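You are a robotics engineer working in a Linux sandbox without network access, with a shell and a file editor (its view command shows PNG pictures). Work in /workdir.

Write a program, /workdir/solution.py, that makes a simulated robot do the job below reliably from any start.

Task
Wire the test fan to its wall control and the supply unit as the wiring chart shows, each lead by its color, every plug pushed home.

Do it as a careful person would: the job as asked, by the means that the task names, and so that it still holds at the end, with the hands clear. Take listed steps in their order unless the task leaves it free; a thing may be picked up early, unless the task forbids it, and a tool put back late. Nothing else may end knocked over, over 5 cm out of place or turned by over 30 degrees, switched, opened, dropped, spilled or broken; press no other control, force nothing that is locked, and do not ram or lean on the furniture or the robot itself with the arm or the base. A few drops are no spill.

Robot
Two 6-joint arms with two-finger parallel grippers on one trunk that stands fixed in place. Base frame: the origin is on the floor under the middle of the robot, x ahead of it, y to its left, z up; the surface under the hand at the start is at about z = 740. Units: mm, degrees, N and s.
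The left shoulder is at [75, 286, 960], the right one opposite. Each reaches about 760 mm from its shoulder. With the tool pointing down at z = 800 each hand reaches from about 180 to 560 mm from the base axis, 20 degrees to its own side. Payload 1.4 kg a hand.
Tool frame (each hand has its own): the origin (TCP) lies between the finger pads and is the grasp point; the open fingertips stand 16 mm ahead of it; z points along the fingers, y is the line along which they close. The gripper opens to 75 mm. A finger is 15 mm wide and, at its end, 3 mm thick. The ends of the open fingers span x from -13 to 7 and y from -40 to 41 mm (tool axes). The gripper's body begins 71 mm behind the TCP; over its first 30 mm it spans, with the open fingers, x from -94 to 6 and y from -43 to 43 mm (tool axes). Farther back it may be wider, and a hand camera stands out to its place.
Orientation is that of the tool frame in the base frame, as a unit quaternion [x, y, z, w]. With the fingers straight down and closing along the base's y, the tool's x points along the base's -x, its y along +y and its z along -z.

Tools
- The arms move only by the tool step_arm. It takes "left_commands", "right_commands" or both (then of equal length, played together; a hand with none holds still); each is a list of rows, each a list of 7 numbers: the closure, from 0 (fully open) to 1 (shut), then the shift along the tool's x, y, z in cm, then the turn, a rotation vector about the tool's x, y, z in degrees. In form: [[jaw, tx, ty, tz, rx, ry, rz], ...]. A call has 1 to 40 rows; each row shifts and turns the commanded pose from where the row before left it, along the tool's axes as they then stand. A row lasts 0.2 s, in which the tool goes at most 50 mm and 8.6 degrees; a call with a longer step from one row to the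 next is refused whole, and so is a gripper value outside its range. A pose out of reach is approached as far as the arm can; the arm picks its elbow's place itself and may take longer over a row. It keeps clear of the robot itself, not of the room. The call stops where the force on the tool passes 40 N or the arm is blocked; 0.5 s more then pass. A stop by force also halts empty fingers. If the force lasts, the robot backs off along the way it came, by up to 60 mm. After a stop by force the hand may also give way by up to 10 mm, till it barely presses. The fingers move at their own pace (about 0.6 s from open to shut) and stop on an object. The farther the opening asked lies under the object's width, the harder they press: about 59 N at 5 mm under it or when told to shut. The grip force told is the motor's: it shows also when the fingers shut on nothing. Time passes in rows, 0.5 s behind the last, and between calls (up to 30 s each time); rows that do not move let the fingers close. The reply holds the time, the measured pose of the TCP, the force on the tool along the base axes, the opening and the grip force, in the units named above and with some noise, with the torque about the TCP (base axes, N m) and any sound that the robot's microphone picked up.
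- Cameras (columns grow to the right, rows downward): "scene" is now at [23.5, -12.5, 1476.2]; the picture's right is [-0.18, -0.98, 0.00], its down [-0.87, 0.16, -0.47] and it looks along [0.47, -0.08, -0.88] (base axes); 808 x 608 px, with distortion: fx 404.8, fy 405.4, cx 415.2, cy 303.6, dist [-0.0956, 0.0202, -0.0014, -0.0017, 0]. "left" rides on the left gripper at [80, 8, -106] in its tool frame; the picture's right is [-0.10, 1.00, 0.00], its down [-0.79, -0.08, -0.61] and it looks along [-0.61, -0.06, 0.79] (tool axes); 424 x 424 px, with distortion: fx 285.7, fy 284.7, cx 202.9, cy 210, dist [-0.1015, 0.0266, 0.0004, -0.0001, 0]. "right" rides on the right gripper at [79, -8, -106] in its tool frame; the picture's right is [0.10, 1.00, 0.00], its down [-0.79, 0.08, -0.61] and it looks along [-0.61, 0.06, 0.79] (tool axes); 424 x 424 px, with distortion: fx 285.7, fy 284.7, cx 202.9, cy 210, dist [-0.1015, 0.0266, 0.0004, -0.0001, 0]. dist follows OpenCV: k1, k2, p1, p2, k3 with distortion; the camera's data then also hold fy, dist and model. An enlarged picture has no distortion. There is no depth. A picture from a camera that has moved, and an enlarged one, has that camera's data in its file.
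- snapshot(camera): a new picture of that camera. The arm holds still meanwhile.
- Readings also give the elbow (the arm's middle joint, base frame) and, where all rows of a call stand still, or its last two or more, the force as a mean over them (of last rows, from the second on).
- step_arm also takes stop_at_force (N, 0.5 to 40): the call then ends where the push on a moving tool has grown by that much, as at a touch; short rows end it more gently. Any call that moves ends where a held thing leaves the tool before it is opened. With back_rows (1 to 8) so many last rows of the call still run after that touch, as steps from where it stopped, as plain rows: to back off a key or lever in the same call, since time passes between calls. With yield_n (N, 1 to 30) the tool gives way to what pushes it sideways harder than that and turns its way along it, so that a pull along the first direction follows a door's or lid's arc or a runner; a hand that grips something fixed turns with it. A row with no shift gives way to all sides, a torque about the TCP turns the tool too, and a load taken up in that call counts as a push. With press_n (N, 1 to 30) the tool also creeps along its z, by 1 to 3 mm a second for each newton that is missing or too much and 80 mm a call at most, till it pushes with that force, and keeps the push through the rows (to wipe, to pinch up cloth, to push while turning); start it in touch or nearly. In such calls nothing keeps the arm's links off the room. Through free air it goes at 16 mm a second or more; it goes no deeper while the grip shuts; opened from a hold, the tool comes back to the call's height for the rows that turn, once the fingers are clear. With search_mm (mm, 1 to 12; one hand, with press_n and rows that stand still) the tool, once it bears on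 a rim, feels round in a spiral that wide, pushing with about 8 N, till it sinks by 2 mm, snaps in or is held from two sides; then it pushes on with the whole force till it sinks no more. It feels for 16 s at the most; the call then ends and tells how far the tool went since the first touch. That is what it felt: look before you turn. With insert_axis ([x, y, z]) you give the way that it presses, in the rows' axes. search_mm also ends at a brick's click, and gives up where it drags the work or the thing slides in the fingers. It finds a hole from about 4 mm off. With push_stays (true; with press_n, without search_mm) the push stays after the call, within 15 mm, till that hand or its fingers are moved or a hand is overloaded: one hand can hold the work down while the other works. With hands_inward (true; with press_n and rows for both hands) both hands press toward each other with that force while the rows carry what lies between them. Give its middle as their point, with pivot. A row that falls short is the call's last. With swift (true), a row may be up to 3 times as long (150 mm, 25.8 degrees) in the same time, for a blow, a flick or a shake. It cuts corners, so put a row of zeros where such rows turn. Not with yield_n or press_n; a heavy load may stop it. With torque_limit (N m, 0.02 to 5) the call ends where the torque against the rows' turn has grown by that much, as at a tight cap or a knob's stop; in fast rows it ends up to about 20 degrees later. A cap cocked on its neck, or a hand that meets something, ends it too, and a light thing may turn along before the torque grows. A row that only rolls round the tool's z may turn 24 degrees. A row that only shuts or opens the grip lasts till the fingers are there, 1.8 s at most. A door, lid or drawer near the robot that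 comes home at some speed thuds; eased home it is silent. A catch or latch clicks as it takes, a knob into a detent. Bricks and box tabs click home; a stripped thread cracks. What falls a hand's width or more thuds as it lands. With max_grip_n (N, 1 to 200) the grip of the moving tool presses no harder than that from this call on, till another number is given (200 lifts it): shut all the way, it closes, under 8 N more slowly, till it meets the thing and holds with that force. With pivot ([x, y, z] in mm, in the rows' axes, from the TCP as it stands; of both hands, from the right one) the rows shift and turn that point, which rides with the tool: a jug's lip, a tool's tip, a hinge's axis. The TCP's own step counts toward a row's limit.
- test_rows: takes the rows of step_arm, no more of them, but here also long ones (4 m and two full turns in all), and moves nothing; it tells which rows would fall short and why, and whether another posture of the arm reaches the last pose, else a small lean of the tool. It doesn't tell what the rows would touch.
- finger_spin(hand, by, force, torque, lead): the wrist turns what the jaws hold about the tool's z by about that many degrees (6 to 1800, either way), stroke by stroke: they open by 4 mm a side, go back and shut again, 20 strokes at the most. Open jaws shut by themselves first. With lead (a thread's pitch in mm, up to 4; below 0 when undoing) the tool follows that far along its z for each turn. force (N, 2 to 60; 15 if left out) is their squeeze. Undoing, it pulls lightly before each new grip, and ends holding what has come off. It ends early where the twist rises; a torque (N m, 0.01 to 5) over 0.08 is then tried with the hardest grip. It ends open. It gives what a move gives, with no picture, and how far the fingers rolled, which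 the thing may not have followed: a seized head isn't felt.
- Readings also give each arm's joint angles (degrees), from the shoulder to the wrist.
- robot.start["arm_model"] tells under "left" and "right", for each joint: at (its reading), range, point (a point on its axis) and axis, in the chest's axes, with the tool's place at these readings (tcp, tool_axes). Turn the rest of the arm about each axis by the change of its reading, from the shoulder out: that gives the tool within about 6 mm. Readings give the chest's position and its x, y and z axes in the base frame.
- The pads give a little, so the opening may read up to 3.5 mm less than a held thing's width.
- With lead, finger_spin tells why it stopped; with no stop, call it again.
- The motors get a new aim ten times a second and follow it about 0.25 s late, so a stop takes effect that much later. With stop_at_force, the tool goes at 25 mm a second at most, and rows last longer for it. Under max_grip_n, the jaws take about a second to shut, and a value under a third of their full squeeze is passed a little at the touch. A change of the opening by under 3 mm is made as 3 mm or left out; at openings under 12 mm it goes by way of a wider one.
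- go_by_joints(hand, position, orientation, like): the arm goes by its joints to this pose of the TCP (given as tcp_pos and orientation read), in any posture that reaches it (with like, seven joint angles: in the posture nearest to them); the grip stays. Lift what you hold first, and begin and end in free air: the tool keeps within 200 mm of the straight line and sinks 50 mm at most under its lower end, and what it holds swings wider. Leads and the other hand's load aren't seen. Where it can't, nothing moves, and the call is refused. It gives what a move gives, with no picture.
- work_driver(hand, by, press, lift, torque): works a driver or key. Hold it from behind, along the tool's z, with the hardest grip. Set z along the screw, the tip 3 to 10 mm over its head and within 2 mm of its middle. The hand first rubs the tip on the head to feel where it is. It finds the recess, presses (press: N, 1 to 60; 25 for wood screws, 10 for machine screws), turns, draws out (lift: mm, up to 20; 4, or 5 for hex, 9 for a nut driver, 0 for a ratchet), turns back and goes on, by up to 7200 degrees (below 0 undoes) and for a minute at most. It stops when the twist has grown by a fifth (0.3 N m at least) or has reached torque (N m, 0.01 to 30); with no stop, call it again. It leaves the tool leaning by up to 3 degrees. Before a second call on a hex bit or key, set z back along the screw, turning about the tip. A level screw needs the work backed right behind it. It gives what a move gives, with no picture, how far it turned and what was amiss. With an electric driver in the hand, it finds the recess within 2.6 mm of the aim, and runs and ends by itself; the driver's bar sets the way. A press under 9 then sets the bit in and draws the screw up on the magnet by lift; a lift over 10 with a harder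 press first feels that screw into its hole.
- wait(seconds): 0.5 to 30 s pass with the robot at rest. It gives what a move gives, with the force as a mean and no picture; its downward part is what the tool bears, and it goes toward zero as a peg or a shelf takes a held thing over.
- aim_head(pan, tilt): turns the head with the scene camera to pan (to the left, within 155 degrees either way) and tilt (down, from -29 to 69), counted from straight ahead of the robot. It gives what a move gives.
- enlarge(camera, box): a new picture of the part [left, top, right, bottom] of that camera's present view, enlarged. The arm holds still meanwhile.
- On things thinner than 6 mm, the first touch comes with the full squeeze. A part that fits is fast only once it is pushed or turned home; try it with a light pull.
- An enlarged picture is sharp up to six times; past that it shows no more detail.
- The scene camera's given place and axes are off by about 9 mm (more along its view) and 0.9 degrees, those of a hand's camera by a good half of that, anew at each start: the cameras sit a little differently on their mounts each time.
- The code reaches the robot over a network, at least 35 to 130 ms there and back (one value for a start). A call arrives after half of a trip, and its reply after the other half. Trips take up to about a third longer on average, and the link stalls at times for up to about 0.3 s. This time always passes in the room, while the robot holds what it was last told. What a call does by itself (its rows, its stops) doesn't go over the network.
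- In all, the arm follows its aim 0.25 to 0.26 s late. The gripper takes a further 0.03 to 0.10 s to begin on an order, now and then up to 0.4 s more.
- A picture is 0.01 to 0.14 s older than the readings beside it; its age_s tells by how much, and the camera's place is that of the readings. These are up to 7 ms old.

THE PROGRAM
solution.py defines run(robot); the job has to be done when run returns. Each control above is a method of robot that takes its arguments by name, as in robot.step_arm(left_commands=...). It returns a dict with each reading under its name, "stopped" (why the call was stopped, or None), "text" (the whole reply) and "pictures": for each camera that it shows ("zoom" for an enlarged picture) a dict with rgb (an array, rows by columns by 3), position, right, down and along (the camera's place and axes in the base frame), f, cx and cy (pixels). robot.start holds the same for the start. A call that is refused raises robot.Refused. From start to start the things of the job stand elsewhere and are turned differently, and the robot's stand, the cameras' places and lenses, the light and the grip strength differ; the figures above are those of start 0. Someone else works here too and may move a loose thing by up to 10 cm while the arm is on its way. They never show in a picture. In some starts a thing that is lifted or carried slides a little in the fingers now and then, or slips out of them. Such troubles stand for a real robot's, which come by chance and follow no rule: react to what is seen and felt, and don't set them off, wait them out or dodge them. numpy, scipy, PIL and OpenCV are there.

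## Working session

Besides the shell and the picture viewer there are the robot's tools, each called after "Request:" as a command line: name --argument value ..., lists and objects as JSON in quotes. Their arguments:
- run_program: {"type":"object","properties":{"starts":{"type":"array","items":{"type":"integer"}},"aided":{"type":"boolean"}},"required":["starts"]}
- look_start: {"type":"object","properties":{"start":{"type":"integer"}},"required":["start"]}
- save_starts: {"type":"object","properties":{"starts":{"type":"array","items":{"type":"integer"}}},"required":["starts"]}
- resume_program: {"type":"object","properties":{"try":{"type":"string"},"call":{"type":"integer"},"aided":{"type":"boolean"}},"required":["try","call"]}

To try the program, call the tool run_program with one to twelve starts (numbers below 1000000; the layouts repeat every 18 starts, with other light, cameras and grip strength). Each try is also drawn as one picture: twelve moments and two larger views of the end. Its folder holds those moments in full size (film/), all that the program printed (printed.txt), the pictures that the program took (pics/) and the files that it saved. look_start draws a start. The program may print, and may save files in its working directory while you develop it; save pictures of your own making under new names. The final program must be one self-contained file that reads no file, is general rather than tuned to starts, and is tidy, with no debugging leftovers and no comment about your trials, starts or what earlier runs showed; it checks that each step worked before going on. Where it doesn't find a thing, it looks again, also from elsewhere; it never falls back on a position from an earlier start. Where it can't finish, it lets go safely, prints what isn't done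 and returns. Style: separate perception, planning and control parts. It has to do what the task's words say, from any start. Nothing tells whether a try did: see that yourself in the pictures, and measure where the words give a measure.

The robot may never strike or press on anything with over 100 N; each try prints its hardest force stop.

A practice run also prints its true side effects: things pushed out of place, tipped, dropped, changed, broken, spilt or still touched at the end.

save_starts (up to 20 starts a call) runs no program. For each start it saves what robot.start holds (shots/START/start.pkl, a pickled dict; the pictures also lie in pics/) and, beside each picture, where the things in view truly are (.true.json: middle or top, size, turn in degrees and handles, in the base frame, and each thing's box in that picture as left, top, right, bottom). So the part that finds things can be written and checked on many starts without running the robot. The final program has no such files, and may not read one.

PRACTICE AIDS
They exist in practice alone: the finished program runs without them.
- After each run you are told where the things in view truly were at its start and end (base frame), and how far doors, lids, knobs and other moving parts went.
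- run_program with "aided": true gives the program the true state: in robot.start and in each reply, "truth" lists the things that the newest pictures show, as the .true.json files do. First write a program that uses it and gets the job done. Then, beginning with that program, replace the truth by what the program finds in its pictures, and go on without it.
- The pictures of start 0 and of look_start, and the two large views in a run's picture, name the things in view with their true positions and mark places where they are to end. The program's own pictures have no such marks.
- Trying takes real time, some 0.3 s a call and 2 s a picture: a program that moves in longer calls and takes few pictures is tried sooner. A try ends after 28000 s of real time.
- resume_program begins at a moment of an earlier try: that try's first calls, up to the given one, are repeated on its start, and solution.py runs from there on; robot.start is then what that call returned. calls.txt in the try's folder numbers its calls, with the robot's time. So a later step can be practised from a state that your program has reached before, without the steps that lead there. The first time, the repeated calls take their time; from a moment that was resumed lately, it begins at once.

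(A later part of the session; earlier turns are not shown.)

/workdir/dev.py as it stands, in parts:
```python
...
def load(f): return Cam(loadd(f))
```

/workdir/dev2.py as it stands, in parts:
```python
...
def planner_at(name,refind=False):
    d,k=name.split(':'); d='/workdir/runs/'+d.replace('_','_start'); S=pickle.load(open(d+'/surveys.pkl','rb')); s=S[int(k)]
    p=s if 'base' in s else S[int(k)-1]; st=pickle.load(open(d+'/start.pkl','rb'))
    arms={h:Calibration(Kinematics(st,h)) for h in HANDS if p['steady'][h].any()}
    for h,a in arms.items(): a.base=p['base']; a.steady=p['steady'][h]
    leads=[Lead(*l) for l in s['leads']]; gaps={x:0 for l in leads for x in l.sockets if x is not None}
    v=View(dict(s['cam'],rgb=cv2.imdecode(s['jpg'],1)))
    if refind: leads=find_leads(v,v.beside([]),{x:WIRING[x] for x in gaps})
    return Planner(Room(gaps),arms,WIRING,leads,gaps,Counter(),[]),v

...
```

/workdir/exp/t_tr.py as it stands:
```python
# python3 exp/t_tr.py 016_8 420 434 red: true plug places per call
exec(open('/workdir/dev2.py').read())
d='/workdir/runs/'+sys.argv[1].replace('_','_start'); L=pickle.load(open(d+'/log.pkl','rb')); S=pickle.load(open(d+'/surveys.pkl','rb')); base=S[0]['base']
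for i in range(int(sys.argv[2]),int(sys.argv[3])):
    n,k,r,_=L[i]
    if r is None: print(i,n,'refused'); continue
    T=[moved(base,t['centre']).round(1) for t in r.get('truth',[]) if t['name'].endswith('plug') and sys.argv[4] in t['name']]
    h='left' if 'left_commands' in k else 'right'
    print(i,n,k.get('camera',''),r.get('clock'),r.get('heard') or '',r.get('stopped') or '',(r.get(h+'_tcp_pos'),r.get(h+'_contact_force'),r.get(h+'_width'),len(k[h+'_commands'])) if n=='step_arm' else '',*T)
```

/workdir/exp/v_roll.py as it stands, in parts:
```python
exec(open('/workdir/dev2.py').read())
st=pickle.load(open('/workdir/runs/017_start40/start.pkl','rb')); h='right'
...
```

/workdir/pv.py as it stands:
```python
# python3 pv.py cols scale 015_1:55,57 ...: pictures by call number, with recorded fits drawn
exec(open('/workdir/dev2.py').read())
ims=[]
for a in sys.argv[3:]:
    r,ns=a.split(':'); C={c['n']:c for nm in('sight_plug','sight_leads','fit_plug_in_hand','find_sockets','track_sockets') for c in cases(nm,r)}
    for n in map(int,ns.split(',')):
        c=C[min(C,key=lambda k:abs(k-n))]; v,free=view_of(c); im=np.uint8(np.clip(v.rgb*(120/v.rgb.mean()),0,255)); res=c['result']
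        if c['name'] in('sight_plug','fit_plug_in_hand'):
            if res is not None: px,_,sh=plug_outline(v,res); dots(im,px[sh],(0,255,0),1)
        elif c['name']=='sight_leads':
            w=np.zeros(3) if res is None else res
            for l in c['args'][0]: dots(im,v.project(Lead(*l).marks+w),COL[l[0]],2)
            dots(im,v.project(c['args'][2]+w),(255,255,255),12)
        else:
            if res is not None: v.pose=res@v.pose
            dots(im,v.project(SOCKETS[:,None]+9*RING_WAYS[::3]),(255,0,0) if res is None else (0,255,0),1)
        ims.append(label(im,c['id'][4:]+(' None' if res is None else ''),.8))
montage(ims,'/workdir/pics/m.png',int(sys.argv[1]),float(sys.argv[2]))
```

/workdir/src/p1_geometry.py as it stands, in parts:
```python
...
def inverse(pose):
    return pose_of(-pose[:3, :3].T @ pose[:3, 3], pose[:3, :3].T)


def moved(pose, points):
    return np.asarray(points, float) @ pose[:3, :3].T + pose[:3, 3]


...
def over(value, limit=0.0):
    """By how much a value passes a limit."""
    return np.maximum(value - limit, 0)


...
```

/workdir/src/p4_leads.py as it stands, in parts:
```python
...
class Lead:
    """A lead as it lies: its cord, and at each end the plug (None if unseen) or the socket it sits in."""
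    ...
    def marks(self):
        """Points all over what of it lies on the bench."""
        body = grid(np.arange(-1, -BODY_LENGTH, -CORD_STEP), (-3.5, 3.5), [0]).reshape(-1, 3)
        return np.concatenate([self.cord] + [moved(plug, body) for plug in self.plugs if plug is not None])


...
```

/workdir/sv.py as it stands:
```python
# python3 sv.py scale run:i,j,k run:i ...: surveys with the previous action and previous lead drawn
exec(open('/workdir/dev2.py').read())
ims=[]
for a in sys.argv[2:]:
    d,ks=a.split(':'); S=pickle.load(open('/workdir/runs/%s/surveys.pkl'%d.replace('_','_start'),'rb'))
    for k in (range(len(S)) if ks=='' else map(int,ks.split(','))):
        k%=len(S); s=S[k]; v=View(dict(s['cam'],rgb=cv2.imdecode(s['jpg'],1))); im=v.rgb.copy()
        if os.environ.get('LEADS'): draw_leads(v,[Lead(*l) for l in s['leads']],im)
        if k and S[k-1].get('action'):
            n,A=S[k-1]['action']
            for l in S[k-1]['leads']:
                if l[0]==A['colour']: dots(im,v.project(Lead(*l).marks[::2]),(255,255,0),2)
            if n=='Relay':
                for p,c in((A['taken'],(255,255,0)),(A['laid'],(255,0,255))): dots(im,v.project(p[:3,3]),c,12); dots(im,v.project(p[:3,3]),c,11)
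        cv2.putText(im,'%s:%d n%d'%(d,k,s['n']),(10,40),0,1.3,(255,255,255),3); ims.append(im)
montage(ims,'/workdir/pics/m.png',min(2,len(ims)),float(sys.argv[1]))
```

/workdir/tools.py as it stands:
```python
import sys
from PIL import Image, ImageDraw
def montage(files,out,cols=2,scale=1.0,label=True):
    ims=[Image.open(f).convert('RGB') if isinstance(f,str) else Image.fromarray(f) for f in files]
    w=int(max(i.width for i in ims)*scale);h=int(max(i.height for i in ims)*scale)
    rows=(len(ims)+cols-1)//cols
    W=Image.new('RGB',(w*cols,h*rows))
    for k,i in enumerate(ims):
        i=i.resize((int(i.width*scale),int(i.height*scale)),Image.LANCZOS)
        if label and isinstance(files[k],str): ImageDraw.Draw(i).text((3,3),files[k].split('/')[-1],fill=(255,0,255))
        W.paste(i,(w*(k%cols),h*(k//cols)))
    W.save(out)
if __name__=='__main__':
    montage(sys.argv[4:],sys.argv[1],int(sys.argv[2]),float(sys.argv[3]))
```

View /workdir/runs/019_start73/film.png

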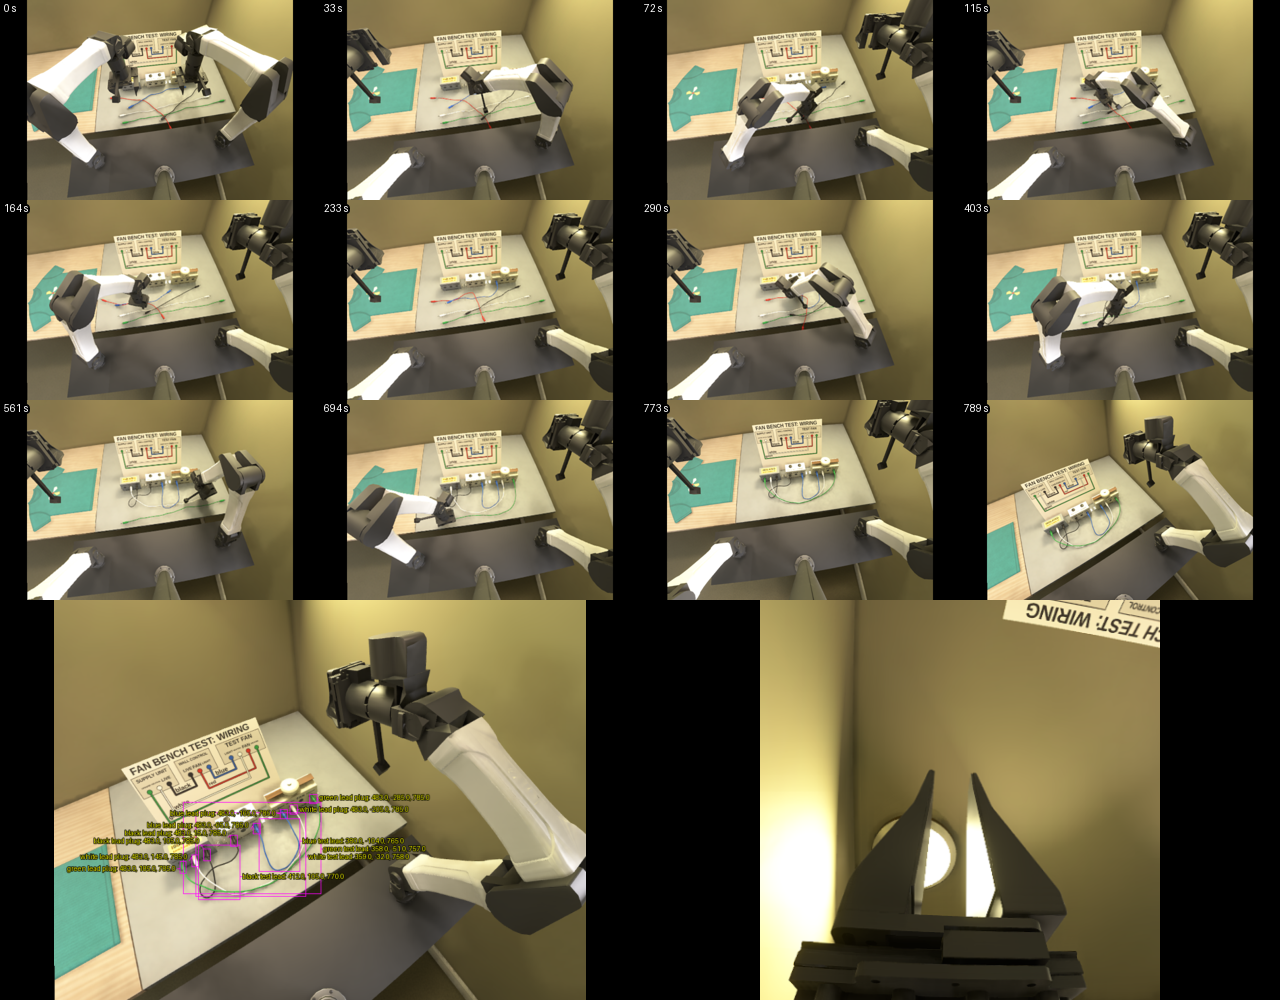

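```bash
cd /workdir && LEADS=1 python3 sv.py 0.6 019_77:0,4,6,7,8,9; grep -n "^==" runs/019_start77/printed.txt | head -11; python3 exp/t_tr.py 019_77 400 575 white | awk -F'[)]' '{print $NF, $1}' | cut -c1-75 | awk 'NR%8==0'
```

```text
9:== 31 t47 Relay right blue at [ -22. -319.] op 24 lean [  0. -16.] by [-50.  80.] yaw -0
18:== 64 t90 PlugIn left blue ->5 roll -50 from [-41. 174.] 86
52:== 127 t148 PlugIn left blue ->6 roll -30 from [ -52. -362.] -79
66:== 164 t191 PlugIn left blue ->6 roll -30 from [ -51. -361.] -76
101:== 227 t249 Relay right black at [ -15. -522.] op 24 lean [0. 8.] by [-49.  40.] yaw 25
110:== 259 t286 PlugIn right black ->3 roll 40 from [-151. -110.] 114
147:== 332 t352 PlugIn right black ->2 roll 20 from [ -61. -493.] -64
182:== 400 t412 PlugIn left red ->4 roll 30 from [-91.  89.] 74
217:== 468 t466 PlugIn left red ->8 roll -40 from [-150. -466.] -50
262:== 540 t527 Relay left white at [-218.   18.] op 24 lean [0. 0.] by [ -25. -160.] yaw -0
268:== 555 t546 PlugIn left white ->7 roll -30 from [-216.   79.] 79
 [-174.2   61.8    6. ] [-171.1 -520.2    6. ] 407 step_arm  425.9   ([442.
415 snapshot left None    [-174.2   61.8    6. ] [-171.1 -520.2    6. ] 415
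423 enlarge left None    [-174.2   61.8    6. ] [-171.1 -520.2    6. ] 423 
431 enlarge left None    [-174.2   61.8    6. ] [-171.1 -520.2    6. ] 431 
439 enlarge left None    [-174.2   61.8    6. ] [-171.1 -520.2    6. ] 439 
447 enlarge left None    [-174.2   61.8    6. ] [-171.1 -520.2    6. ] 447 
 [-174.2   61.8    6. ] [-171.1 -520.2    6. ] 455 step_arm  457.0   ([519.
463 enlarge scene None    [-174.2   61.8    6. ] [-171.1 -520.2    6. ] 463
 [-174.2   61.8    6. ] [-171.1 -520.2    6. ] 471 step_arm  480.1   ([380.
 [-178.3   50.8    6. ] [-141.9 -497.4   16. ] 479 step_arm  487.3   ([381.
487 enlarge left None    [-177.6    0.8    6. ] [ -33.8 -484.2   17. ] 487 
495 enlarge left None    [-177.6    0.8    6. ] [ -30.8 -484.2   16. ] 495 
503 enlarge left None    [-176.6   -1.2    6. ] [ -29.8 -484.2   16. ] 503 
511 enlarge left None    [-176.6   -1.2    6. ] [ -29.8 -484.2   16. ] 511 
519 enlarge left None    [-176.6   -1.2    6. ] [ -26.8 -483.2   15. ] 519 
 [-176.6   -1.2    6. ] [ -22.8 -481.2   15. ] 527 step_arm  516.3   ([522.
535 enlarge scene None    [-212.5   19.    10. ] [-127.2   52.5  432. ] 535
 [-206.3   42.     6. ] [-177.   -58.2    9. ] 543 step_arm  538.8   ([345.
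551 enlarge scene None    [-215.2   57.1   10. ] [-132.3   43.5  428. ] 551
559 enlarge left None    [-326.4   32.8 -242. ] [-247.3   47.3    6. ] 559 
567 enlarge scene None    [-267.3   47.4  -33. ] [-132.3   51.5  427. ] 567
```

View /workdir/pics/m.png

```text
The path /workdir/pics/m.png does not exist. Please provide a valid path.
```

```bash
cd /workdir && python3 exp/t_tr.py 019_77 524 542 white | cut -c1-150;  LEADS=1 python3 sv.py 0.6 019_77:7,8,9,10; cp pics/m.png pics/m1.png; python3 pv.py 4 1 019_77:471,473,479,483,485,487,520,524
```

```text
524 step_arm  513.2 snap  ([530.9, -183.8, 782.2], [-29.1, 11.6, 4.5], 10.6, 2) [-176.6   -1.2    6. ] [ -22.8 -481.2   15. ]
525 step_arm  514.3  stopped in row 2 (left hand): the force on the tool passed its limit at 40 N (the readings are from after the stop); the commande
526 step_arm  515.3   ([522.5, -186.9, 783.3], [-3.0, 1.8, 2.4], 10.6, 2) [-176.6   -1.2    6. ] [ -22.8 -481.2   15. ]
527 step_arm  516.3   ([522.4, -187.3, 783.0], [-3.3, 2.8, 1.9], 10.6, 2) [-176.6   -1.2    6. ] [ -22.8 -481.2   15. ]
528 step_arm  517.4   ([527.1, -187.0, 785.5], [-1.4, 0.8, 1.3], 18.4, 2) [-177.6   -4.2    6. ] [ -20.8 -481.2   16. ]
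529 step_arm  518.6   ([521.4, -173.8, 790.8], [5.1, -5.2, -1.8], 18.4, 3) [-177.6   -5.2    6. ] [ -10.7 -467.3   20. ]
530 step_arm  520.0   ([488.0, -172.1, 829.4], [6.6, -6.4, -4.0], 18.4, 4) [-181.6   -5.2    6. ] [ -35.5 -442.2   42. ]
531 step_arm  525.7   ([352.3, 296.2, 1202.8], [1.1, -2.9, 0.9], 18.4, 26) [-187.7  -16.1   13. ] [-151.3   51.6  432. ]
532 go_by_joints  526.6    [-214.5   19.1   11. ] [-128.2   52.5  431. ]
533 enlarge scene None    [-216.5   18.1   11. ] [-126.3   51.5  432. ]
534 enlarge scene None    [-213.5   19.    10. ] [-127.3   50.5  432. ]
535 enlarge scene None    [-212.5   19.    10. ] [-127.2   52.5  432. ]
536 enlarge scene None    [-212.5   19.    10. ] [-127.2   52.5  432. ]
537 enlarge scene None    [-212.5   19.    10. ] [-126.3   51.5  432. ]
538 enlarge scene None    [-212.5   19.    10. ] [-126.3   51.5  432. ]
539 test_rows  None    [-212.5   19.    10. ] [-127.3   51.5  432. ]
540 step_arm  536.7   ([316.5, 258.8, 812.7], [-6.7, 0.1, 1.0], 23.5, 18) [-207.3   43.     6. ] [-192.7  -14.1   16. ]
541 step_arm  537.5   ([324.1, 258.4, 810.9], [-5.3, -1.2, 1.0], 23.5, 1) [-207.3   43.     6. ] [-189.7  -16.1   15. ]
```

View /workdir/pics/m1.png

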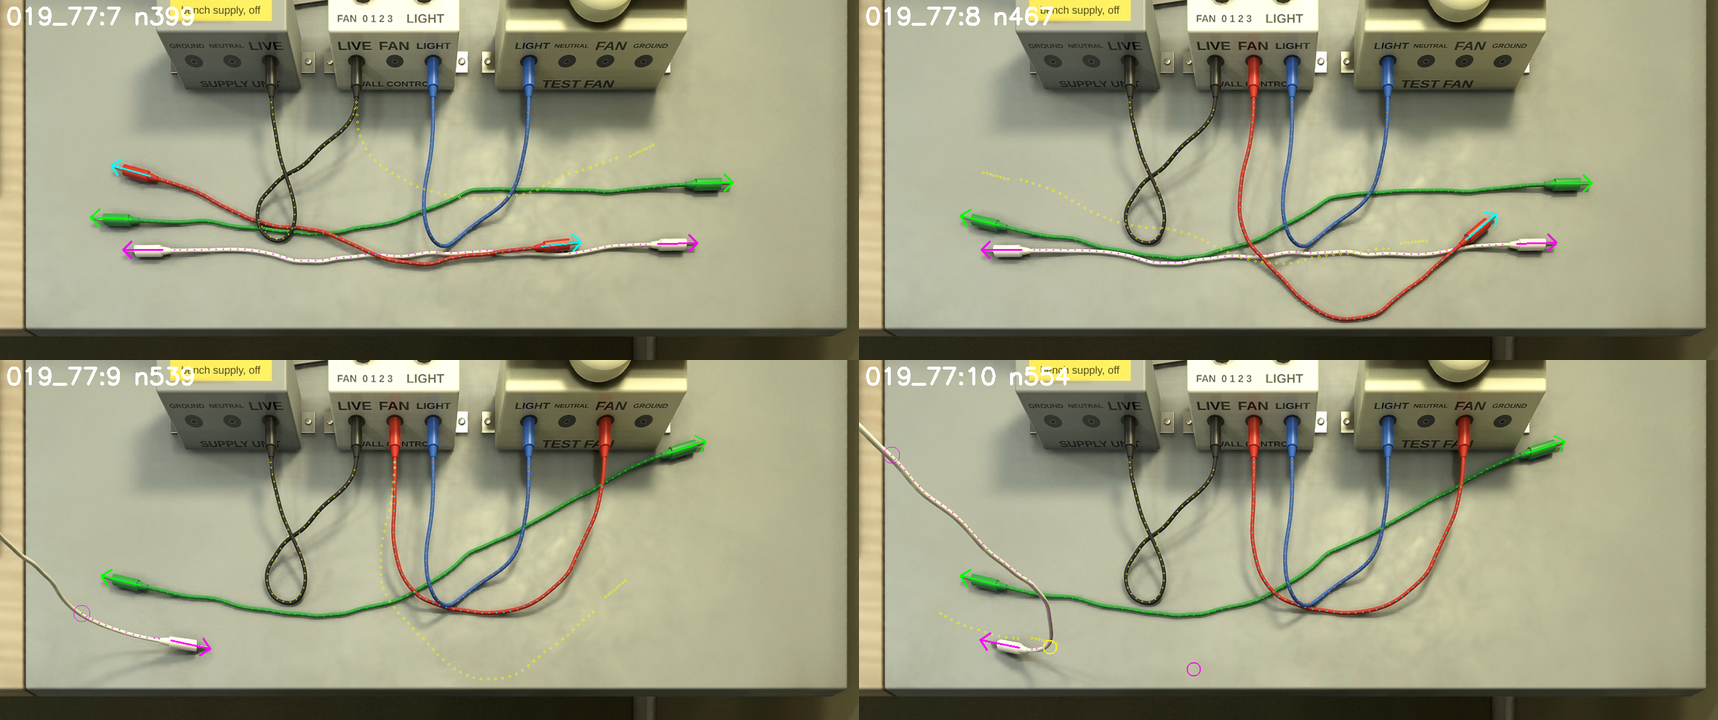

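View /workdir/pics/m.png

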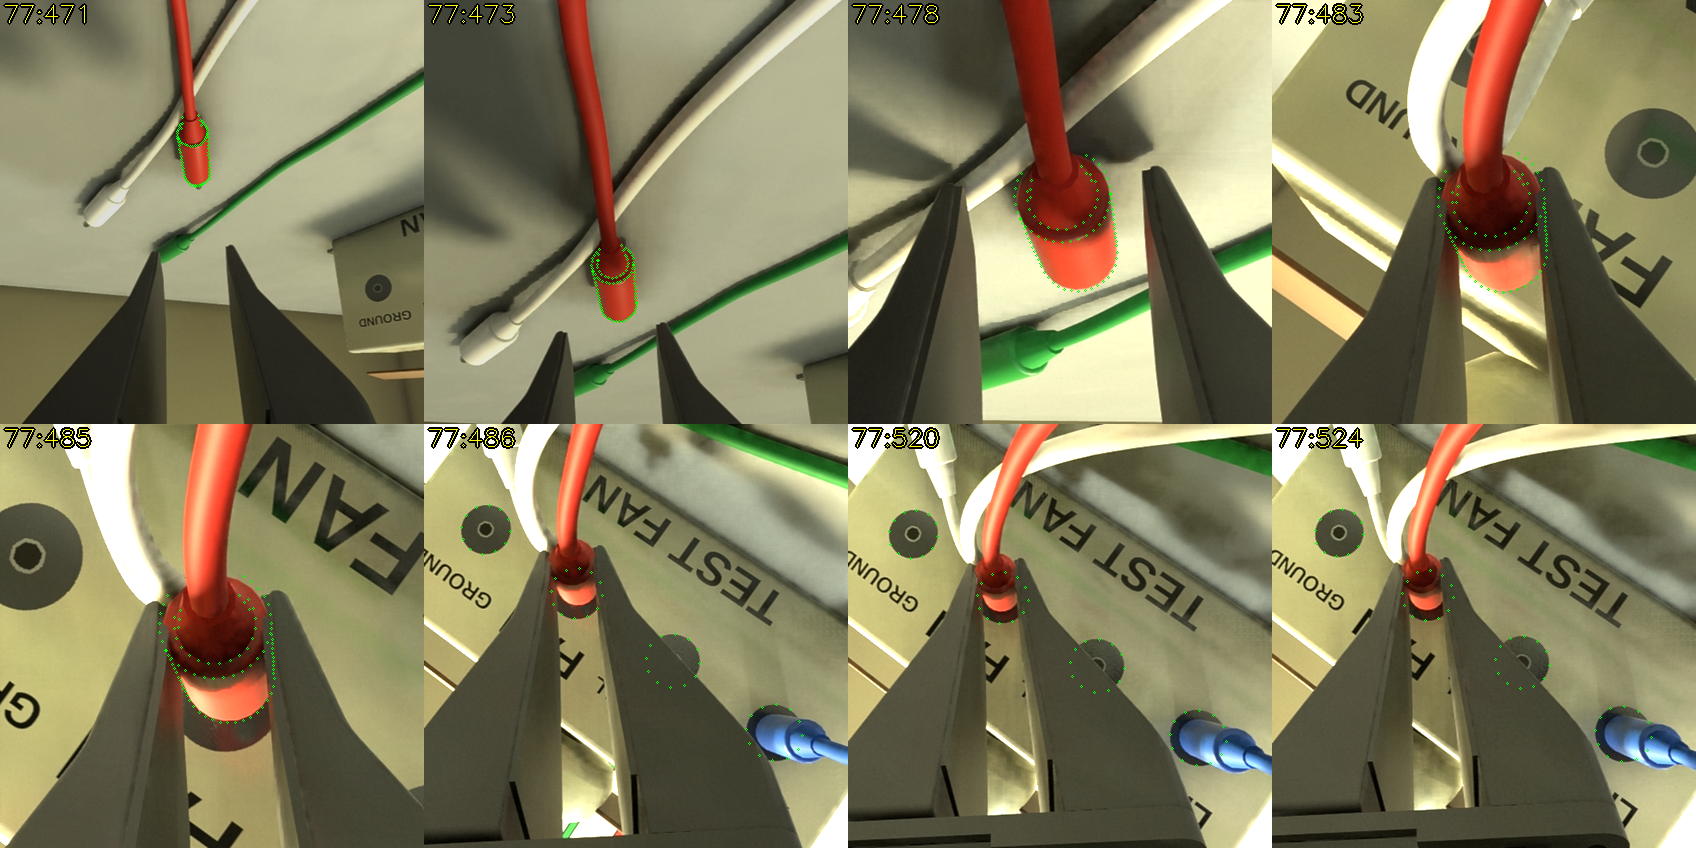

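```bash
cd /workdir; cat sm.py; grep -n "def planner_at" -A16 dev2.py; cat > exp/t_crowd.py <<'E'
# outcome of taking a plug against the distance of other cords from the fingertips
exec(open('/workdir/dev2.py').read())
import glob,re
R=[]
for run in sys.argv[1:]:
  for d in sorted(glob.glob(f'/workdir/runs/{run}_*')):
    S=pickle.load(open(d+'/surveys.pkl','rb')); T=open(d+'/printed.txt').read().split('\n== ')[1:]
    A=[s for s in S if s.get('action')]
    for k,(s,t) in enumerate(zip(A,T)):
        n,a=s['action']
        if n!='PlugIn': continue
        Ls=[Lead(*l) for l in s['leads']]; o=[l.marks[l.marks[:,2]<13] for l in Ls if l.colour!=a['colour']]
        if not o: continue
        p=moved(inverse(a['plug']),np.concatenate(o))
        dd=np.hypot(p[:,0]+21,over(abs(p[:,1]),13.5)); i=dd.argmin()
        why=re.findall(r'With the \w+ lead: (.*)',t); hands=re.findall(r'in hand \[(.*?)\]',t.split('width')[0])
        R.append((dd[i],d[-11:].replace('start',''),k,p[i,:2].round(),t.split('width')[0].count('touch'),re.findall(r'width (.*)',t)[:1],[h.split()[2] for h in hands],why[0][:40] if why else ''))
R.sort(key=lambda r:r[0])
for r in R:
    if r[0]<13 or r[-1]: print('%.1f'%r[0],*r[1:])
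print(len(R))
E
python3 exp/t_crowd.py 017 019 | tr -d "'"
```

```text
# python3 sm.py 015 [starts]: one line per action
import sys,glob,re
for d in sorted(glob.glob('/workdir/runs/%s_*'%sys.argv[1]),key=lambda d:int(d.split('start')[1])):
    if sys.argv[2:] and d.split('start')[1] not in sys.argv[2:]: continue
    out=[]; sv=''
    for l in open(d+'/printed.txt'):
        l=l.rstrip()
        if l.startswith('--'):
            p=l.split()[3:]; sv=' '.join(x for x in p if '?' in x)+''.join(' no-'+c for c in('black','blue','red','white','green') if c+':' not in l)+(l[l.index('{'):] if '{}' not in l else '')
        elif l.startswith('=='):
            p=l.split(); out.append('%d/%s %s%s%s'%(len([o for o in out if '/' in o[:4]]),p[1],'['+sv.strip()+']' if sv else '',{'Relay':'~','PlugIn':'','PushHome':'H'}[p[3]]+p[4][0],'-'+p[5] if p[3]=='Relay' else p[6][2:]))
        elif 'LEFT' in l: out[-1]+=' NOT '+l.split()[-1] if 'NOT' in l else ' ok'
        elif 'SNAP' in l: out[-1]+=' %dN'%float(re.findall(r'[\d.]+',l)[0])
        elif l and not l.startswith(' ') and not l.startswith('Not done'):
            t=re.sub(r'^(With the \w+ lead|At socket \d+): (the )?','',l).replace('; the commanded pose is now the measured one','').replace("arm didn't get there: ",'')
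            t=re.sub(r"\w+ (plug|lead) isn't where it was seen",'UNSEEN',t); t=re.sub(r'stopped in row \d+ \(\w+ hand\): (the )?','',t)
            if not out: out.append('')
            out[-1]+=' <'+t.rstrip('.')[:60]+'>'
    print('##',d.split('/')[-1],'|',' | '.join(out))
71:def planner_at(name,refind=False):
72-    d,k=name.split(':'); d='/workdir/runs/'+d.replace('_','_start'); S=pickle.load(open(d+'/surveys.pkl','rb')); s=S[int(k)]
73-    p=s if 'base' in s else S[int(k)-1]; st=pickle.load(open(d+'/start.pkl','rb'))
74-    arms={h:Calibration(Kinematics(st,h)) for h in HANDS if p['steady'][h].any()}
75-    for h,a in arms.items(): a.base=p['base']; a.steady=p['steady'][h]
76-    leads=[Lead(*l) for l in s['leads']]; gaps={x:0 for l in leads for x in l.sockets if x is not None}
77-    v=View(dict(s['cam'],rgb=cv2.imdecode(s['jpg'],1)))
78-    if refind: leads=find_leads(v,v.beside([]),{x:WIRING[x] for x in gaps})
79-    return Planner(Room(gaps),arms,WIRING,leads,gaps,Counter(),[]),v
80-
81-def surv(name):
82-    s=pickle.load(open('/workdir/surv/%s.pkl'%name,'rb')); v=View(dict(s['cam'],rgb=cv2.imdecode(s['png'],1)))
83-    return s,v,v.beside(s['hide'])
84-def surv_names(pat='*'): return sorted(os.path.basename(f)[:-4] for f in glob.glob('/workdir/surv/%s.pkl'%pat))
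85-def crop(v,p,im=None,r=45,k=2):
86-    im=v.rgb if im is None else im
87-    return cv2.resize(cv2.getRectSubPix(im,(2*r,2*r),tuple(map(float,v.project(p)))),None,fx=k,fy=k,interpolation=cv2.INTER_CUBIC)
0.0 017_46 13 [-21. -11.] 1 [10.4] [-0.1] the white plug doesnt go into its socke
0.0 019_60 12 [-21.  -7.] 4 [] [-0.5, -1.5, 1.2, -4.6] the fingers dont get down beside the re
0.2 017_46 12 [-21. -13.] 4 [] [-3.9, -3.3, -3.9, -2.3] the fingers dont get down beside the wh
0.3 017_37 10 [-21.   2.] 2 [10.8] [1.6, 1.7] 
0.3 017_39 8 [-21.  13.] 4 [] [-3.9, 0.3, -3.7, -3.9] the fingers dont get down beside the re
0.3 019_74 2 [-21.   9.] 2 [10.5] [-0., -0.] 
0.4 017_51 1 [-21.  13.] 4 [] [-3.9, -4.1, -3.2, -3.5] the fingers dont get down beside the bl
0.4 019_70 6 [-21.  -7.] 4 [] [-5.3, -5.4, -5.1, -5.9] the fingers dont get down beside the bl
0.4 019_66 8 [-21.  -9.] 4 [] [-4.4, -3.5, -5.6, -5.2] the fingers dont get down beside the re
0.5 017_36 12 [-22.   9.] 1 [10.8] [-0.3] 
0.6 019_63 2 [-21.  14.] 4 [] [-4.5, -4.5, -4.5, -4.7] the fingers dont get down beside the bl
0.6 017_43 1 [-20.   9.] 2 [10.6] [-0.6, -0.2] 
0.7 019_77 8 [-22. -13.] 1 [10.6] [-1.2] 
0.7 019_66 11 [-20. -10.] 4 [] [-3.7, -3.4, -3.1, -3.4] the fingers dont get down beside the re
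0.8 017_37 5 [-20. -11.] 1 [10.8] [0.] 
0.8 017_55 7 [-20.  -8.] 1 [10.9] [1.6] 
0.8 017_36 6 [-20.   9.] 2 [11.0] [1.5, 1.5] 
0.8 019_74 7 [-22.  11.] 4 [10.2] [-2.4, -2.1, -1.5, -0.5] 
0.8 019_70 7 [-22.  -8.] 4 [] [-4.3, -5.4, -5.4, -5.2] the fingers dont get down beside the bl
1.0 019_76 16 [-20. -12.] 1 [] [0.4] the right arm didnt get there: stopped 
1.0 017_55 31 [-22.  12.] 4 [] [-3.1, -4.5, -4.3, -0.1] the fingers dont get down beside the bl
1.0 019_70 12 [-22.  -6.] 2 [10.3] [0.9, -1.2] 
1.1 017_55 5 [-20. -14.] 1 [10.7] [-0.2] 
1.2 019_70 2 [-20. -14.] 1 [10.3] [-0.2] 
1.2 019_74 4 [-22.  -9.] 2 [10.5] [-4.4, -0.2] 
1.2 017_39 7 [-22.  14.] 4 [] [-4.2, -3.8, -3.7, -3.6] the fingers dont get down beside the re
1.2 019_77 3 [-20.  -8.] 1 [10.6] [-0.2] 
1.3 019_63 3 [-22.  11.] 4 [] [-4.3, -4.5, -4.4, -4.7] the fingers dont get down beside the bl
1.3 017_36 3 [-22.  -9.] 1 [1.8] [-0.] the fingers didnt close on the blue plu
1.3 017_55 32 [-20.   9.] 1 [10.7] [-0.1] 
1.3 017_43 6 [-20.  15.] 4 [] [-3.6, -3.8, -4.2, -4.7] the fingers dont get down beside the re
1.3 017_46 11 [-22. -13.] 4 [] [-4.6, -4.1, -3., -3.3] the fingers dont get down beside the wh
1.4 017_43 7 [-20.  13.] 4 [] [-3.7, -4.3, -3.4, -3.4] the fingers dont get down beside the re
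1.5 017_36 11 [-22. -14.] 4 [] [-0.4, -4.4, -3.4, -4.7] the fingers dont get down beside the re
1.5 019_66 12 [-20. -10.] 4 [] [-4.3, -4.5, -4.2, -4.2] the fingers dont get down beside the re
1.5 019_65 4 [-23. -12.] 3 [10.6] [-1.8, -0., -1.7] 
1.6 019_73 4 [-19. -11.] 1 [10.9] [-0.3] 
1.7 019_76 18 [-23.  -7.] 1 [11.0] [0.3] 
1.7 019_77 2 [-19. -11.] 4 [] [-4.1, -4.9, -5.3, -6.3] the fingers dont get down beside the bl
1.8 017_51 8 [-23. -14.] 1 [10.4] [-0.6] 
1.8 019_66 10 [-19.  -9.] 4 [] [-3.7, -3.3, -3.4, -4.7] the fingers dont get down beside the re
1.8 017_36 2 [-19.  -7.] 1 [10.8] [-0.2] 
1.9 019_70 14 [-19.   8.] 1 [10.6] [-0.1] 
2.1 017_39 14 [-21.  16.] 3 [] [-3.6, -0.3] no plug shows between the fingers.
2.7 019_76 28 [-19.  15.] 2 [11.0] [6., 6.] 
2.7 019_62 4 [-21.  16.] 2 [11.1] [-0.1, -0.1] 
2.9 019_71 6 [-19. -15.] 1 [10.6] [-0.2] 
3.6 019_74 1 [-21. -17.] 2 [10.5] [-4.1, -0.1] 
3.8 017_42 8 [-24. -16.] 4 [10.4] [-4.4, 0.1, 0.2, -0.2] 
3.8 017_39 19 [-24.  16.] 2 [10.6] [-2.3, -1.] 
3.9 019_60 13 [-21. -17.] 4 [] [-5.4, -5.7, -6.4, -6.2] the fingers dont get down beside the re
4.4 019_77 5 [-19.  17.] 2 [10.3] [-3.5, -0.1] 
4.6 017_39 10 [-18. -17.] 2 [10.8] [0.5, 0.2] the right arm didnt get there: out of r
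4.9 019_63 8 [-24.  17.] 2 [10.5] [-4.5, -0.1] 
4.9 017_42 15 [-24. -18.] 3 [10.4] [-4.2, 0., -0.1] 
5.3 017_43 3 [-23.  18.] 1 [10.1] [-0.4] 
5.9 017_36 1 [-22. -19.] 1 [10.8] [-0.3] 
6.1 017_58 3 [-26. -17.] 2 [10.2] [-0.3, 0.] 
6.6 019_76 27 [-15.  16.] 4 [] [-0.9, -2.1, 1.4, -2.4] the fingers dont get down beside the re
8.6 019_60 15 [-28. -19.] 1 [10.8] [-0.1] 
9.3 019_71 8 [-23.  23.] 1 [10.2] [-0.1] 
10.1 019_66 0 [-20.  24.] 1 [10.8] [-0.4] 
10.1 019_70 5 [-19. -23.] 1 [10.3] [-0.2] 
10.3 017_43 18 [-31.  -6.] 1 [10.6] [-2.2] 
10.5 017_50 10 [-25.  23.] 1 [10.5] [0.9] 
11.3 019_65 8 [-25. -24.] 1 [10.6] [-0.] 
11.5 019_76 17 [-32. -14.] 4 [14.5] [-0.1, -0.3, -0.1, -0.1] the fingers didnt close on the white pl
11.5 019_76 15 [-32. -15.] 2 [14.2] [-0., -0.1] the fingers didnt close on the white pl
12.2 017_40 1 [-22. -26.] 2 [10.4] [-0.3, -0.2] 
12.6 017_43 0 [-20.  26.] 1 [10.6] [-0.2] 
24.8 017_55 11 [-22. -38.] 1 [] [] no plug shows between the fingers.
36.1 019_63 12 [-41. -44.] 4 [] [0.8, -0.5, 0.8, 4.1] the fingers dont get down beside the re
41.6 017_58 22 [-63.  16.] 3 [] [-0.5, 0.2, 0.2] the right arm didnt get there: stopped 
49.8 019_77 10 [-24. -63.] 1 [] [] no plug shows between the fingers.
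77.1 019_62 10 [-88.  52.] 0 [] [] the right arm didnt get there: out of r
83.8 017_40 31 [-90.  61.] 1 [10.4] [0.] the right arm didnt get there: out of r
89.6 017_58 19 [-105.  -46.] 2 [10.9] [-0.7, -1.6] the right arm didnt get there: out of r
94.9 017_40 21 [-108.   51.] 1 [10.4] [-0.1] the right arm didnt get there: out of r
122.8 019_77 13 [-143.  -29.] 4 [] [-0.9, -1., -1.2, 1.5] the fingers dont get down beside the gr
154.0 019_77 15 [-173.  -39.] 1 [] [] no plug shows between the fingers.
157.3 019_77 14 [-178.  -25.] 0 [] [] the green plug isnt where it was seen.
165.3 017_55 23 [-184.   39.] 1 [] [-0.5] the right arm didnt get there: stopped 
165.3 017_58 20 [-186.   26.] 2 [10.9] [1.5, 1.4] the right arm didnt get there: out of r
166.1 017_40 18 [-184.   47.] 1 [10.4] [0.1] the right arm didnt get there: out of r
182.5 017_40 33 [-198.   60.] 1 [10.8] [0.1] the right arm didnt get there: out of r
192.5 017_40 28 [-212.   41.] 1 [10.4] [-0.] the right arm didnt get there: out of r
194.2 017_40 23 [-215.   28.] 1 [10.4] [-0.] the right arm didnt get there: out of r
207.0 017_40 26 [-228.   25.] 1 [10.4] [0.] the right arm didnt get there: out of r
210.7 017_58 27 [-226.   63.] 2 [10.9] [0.9, 0.9] the right arm didnt get there: out of r
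217.4 017_58 29 [-227.   84.] 1 [10.5] [0.3] the right arm didnt get there: out of r
238.6 017_40 14 [-254.  -64.] 1 [10.4] [-0.] the right arm didnt get there: out of r
287
```

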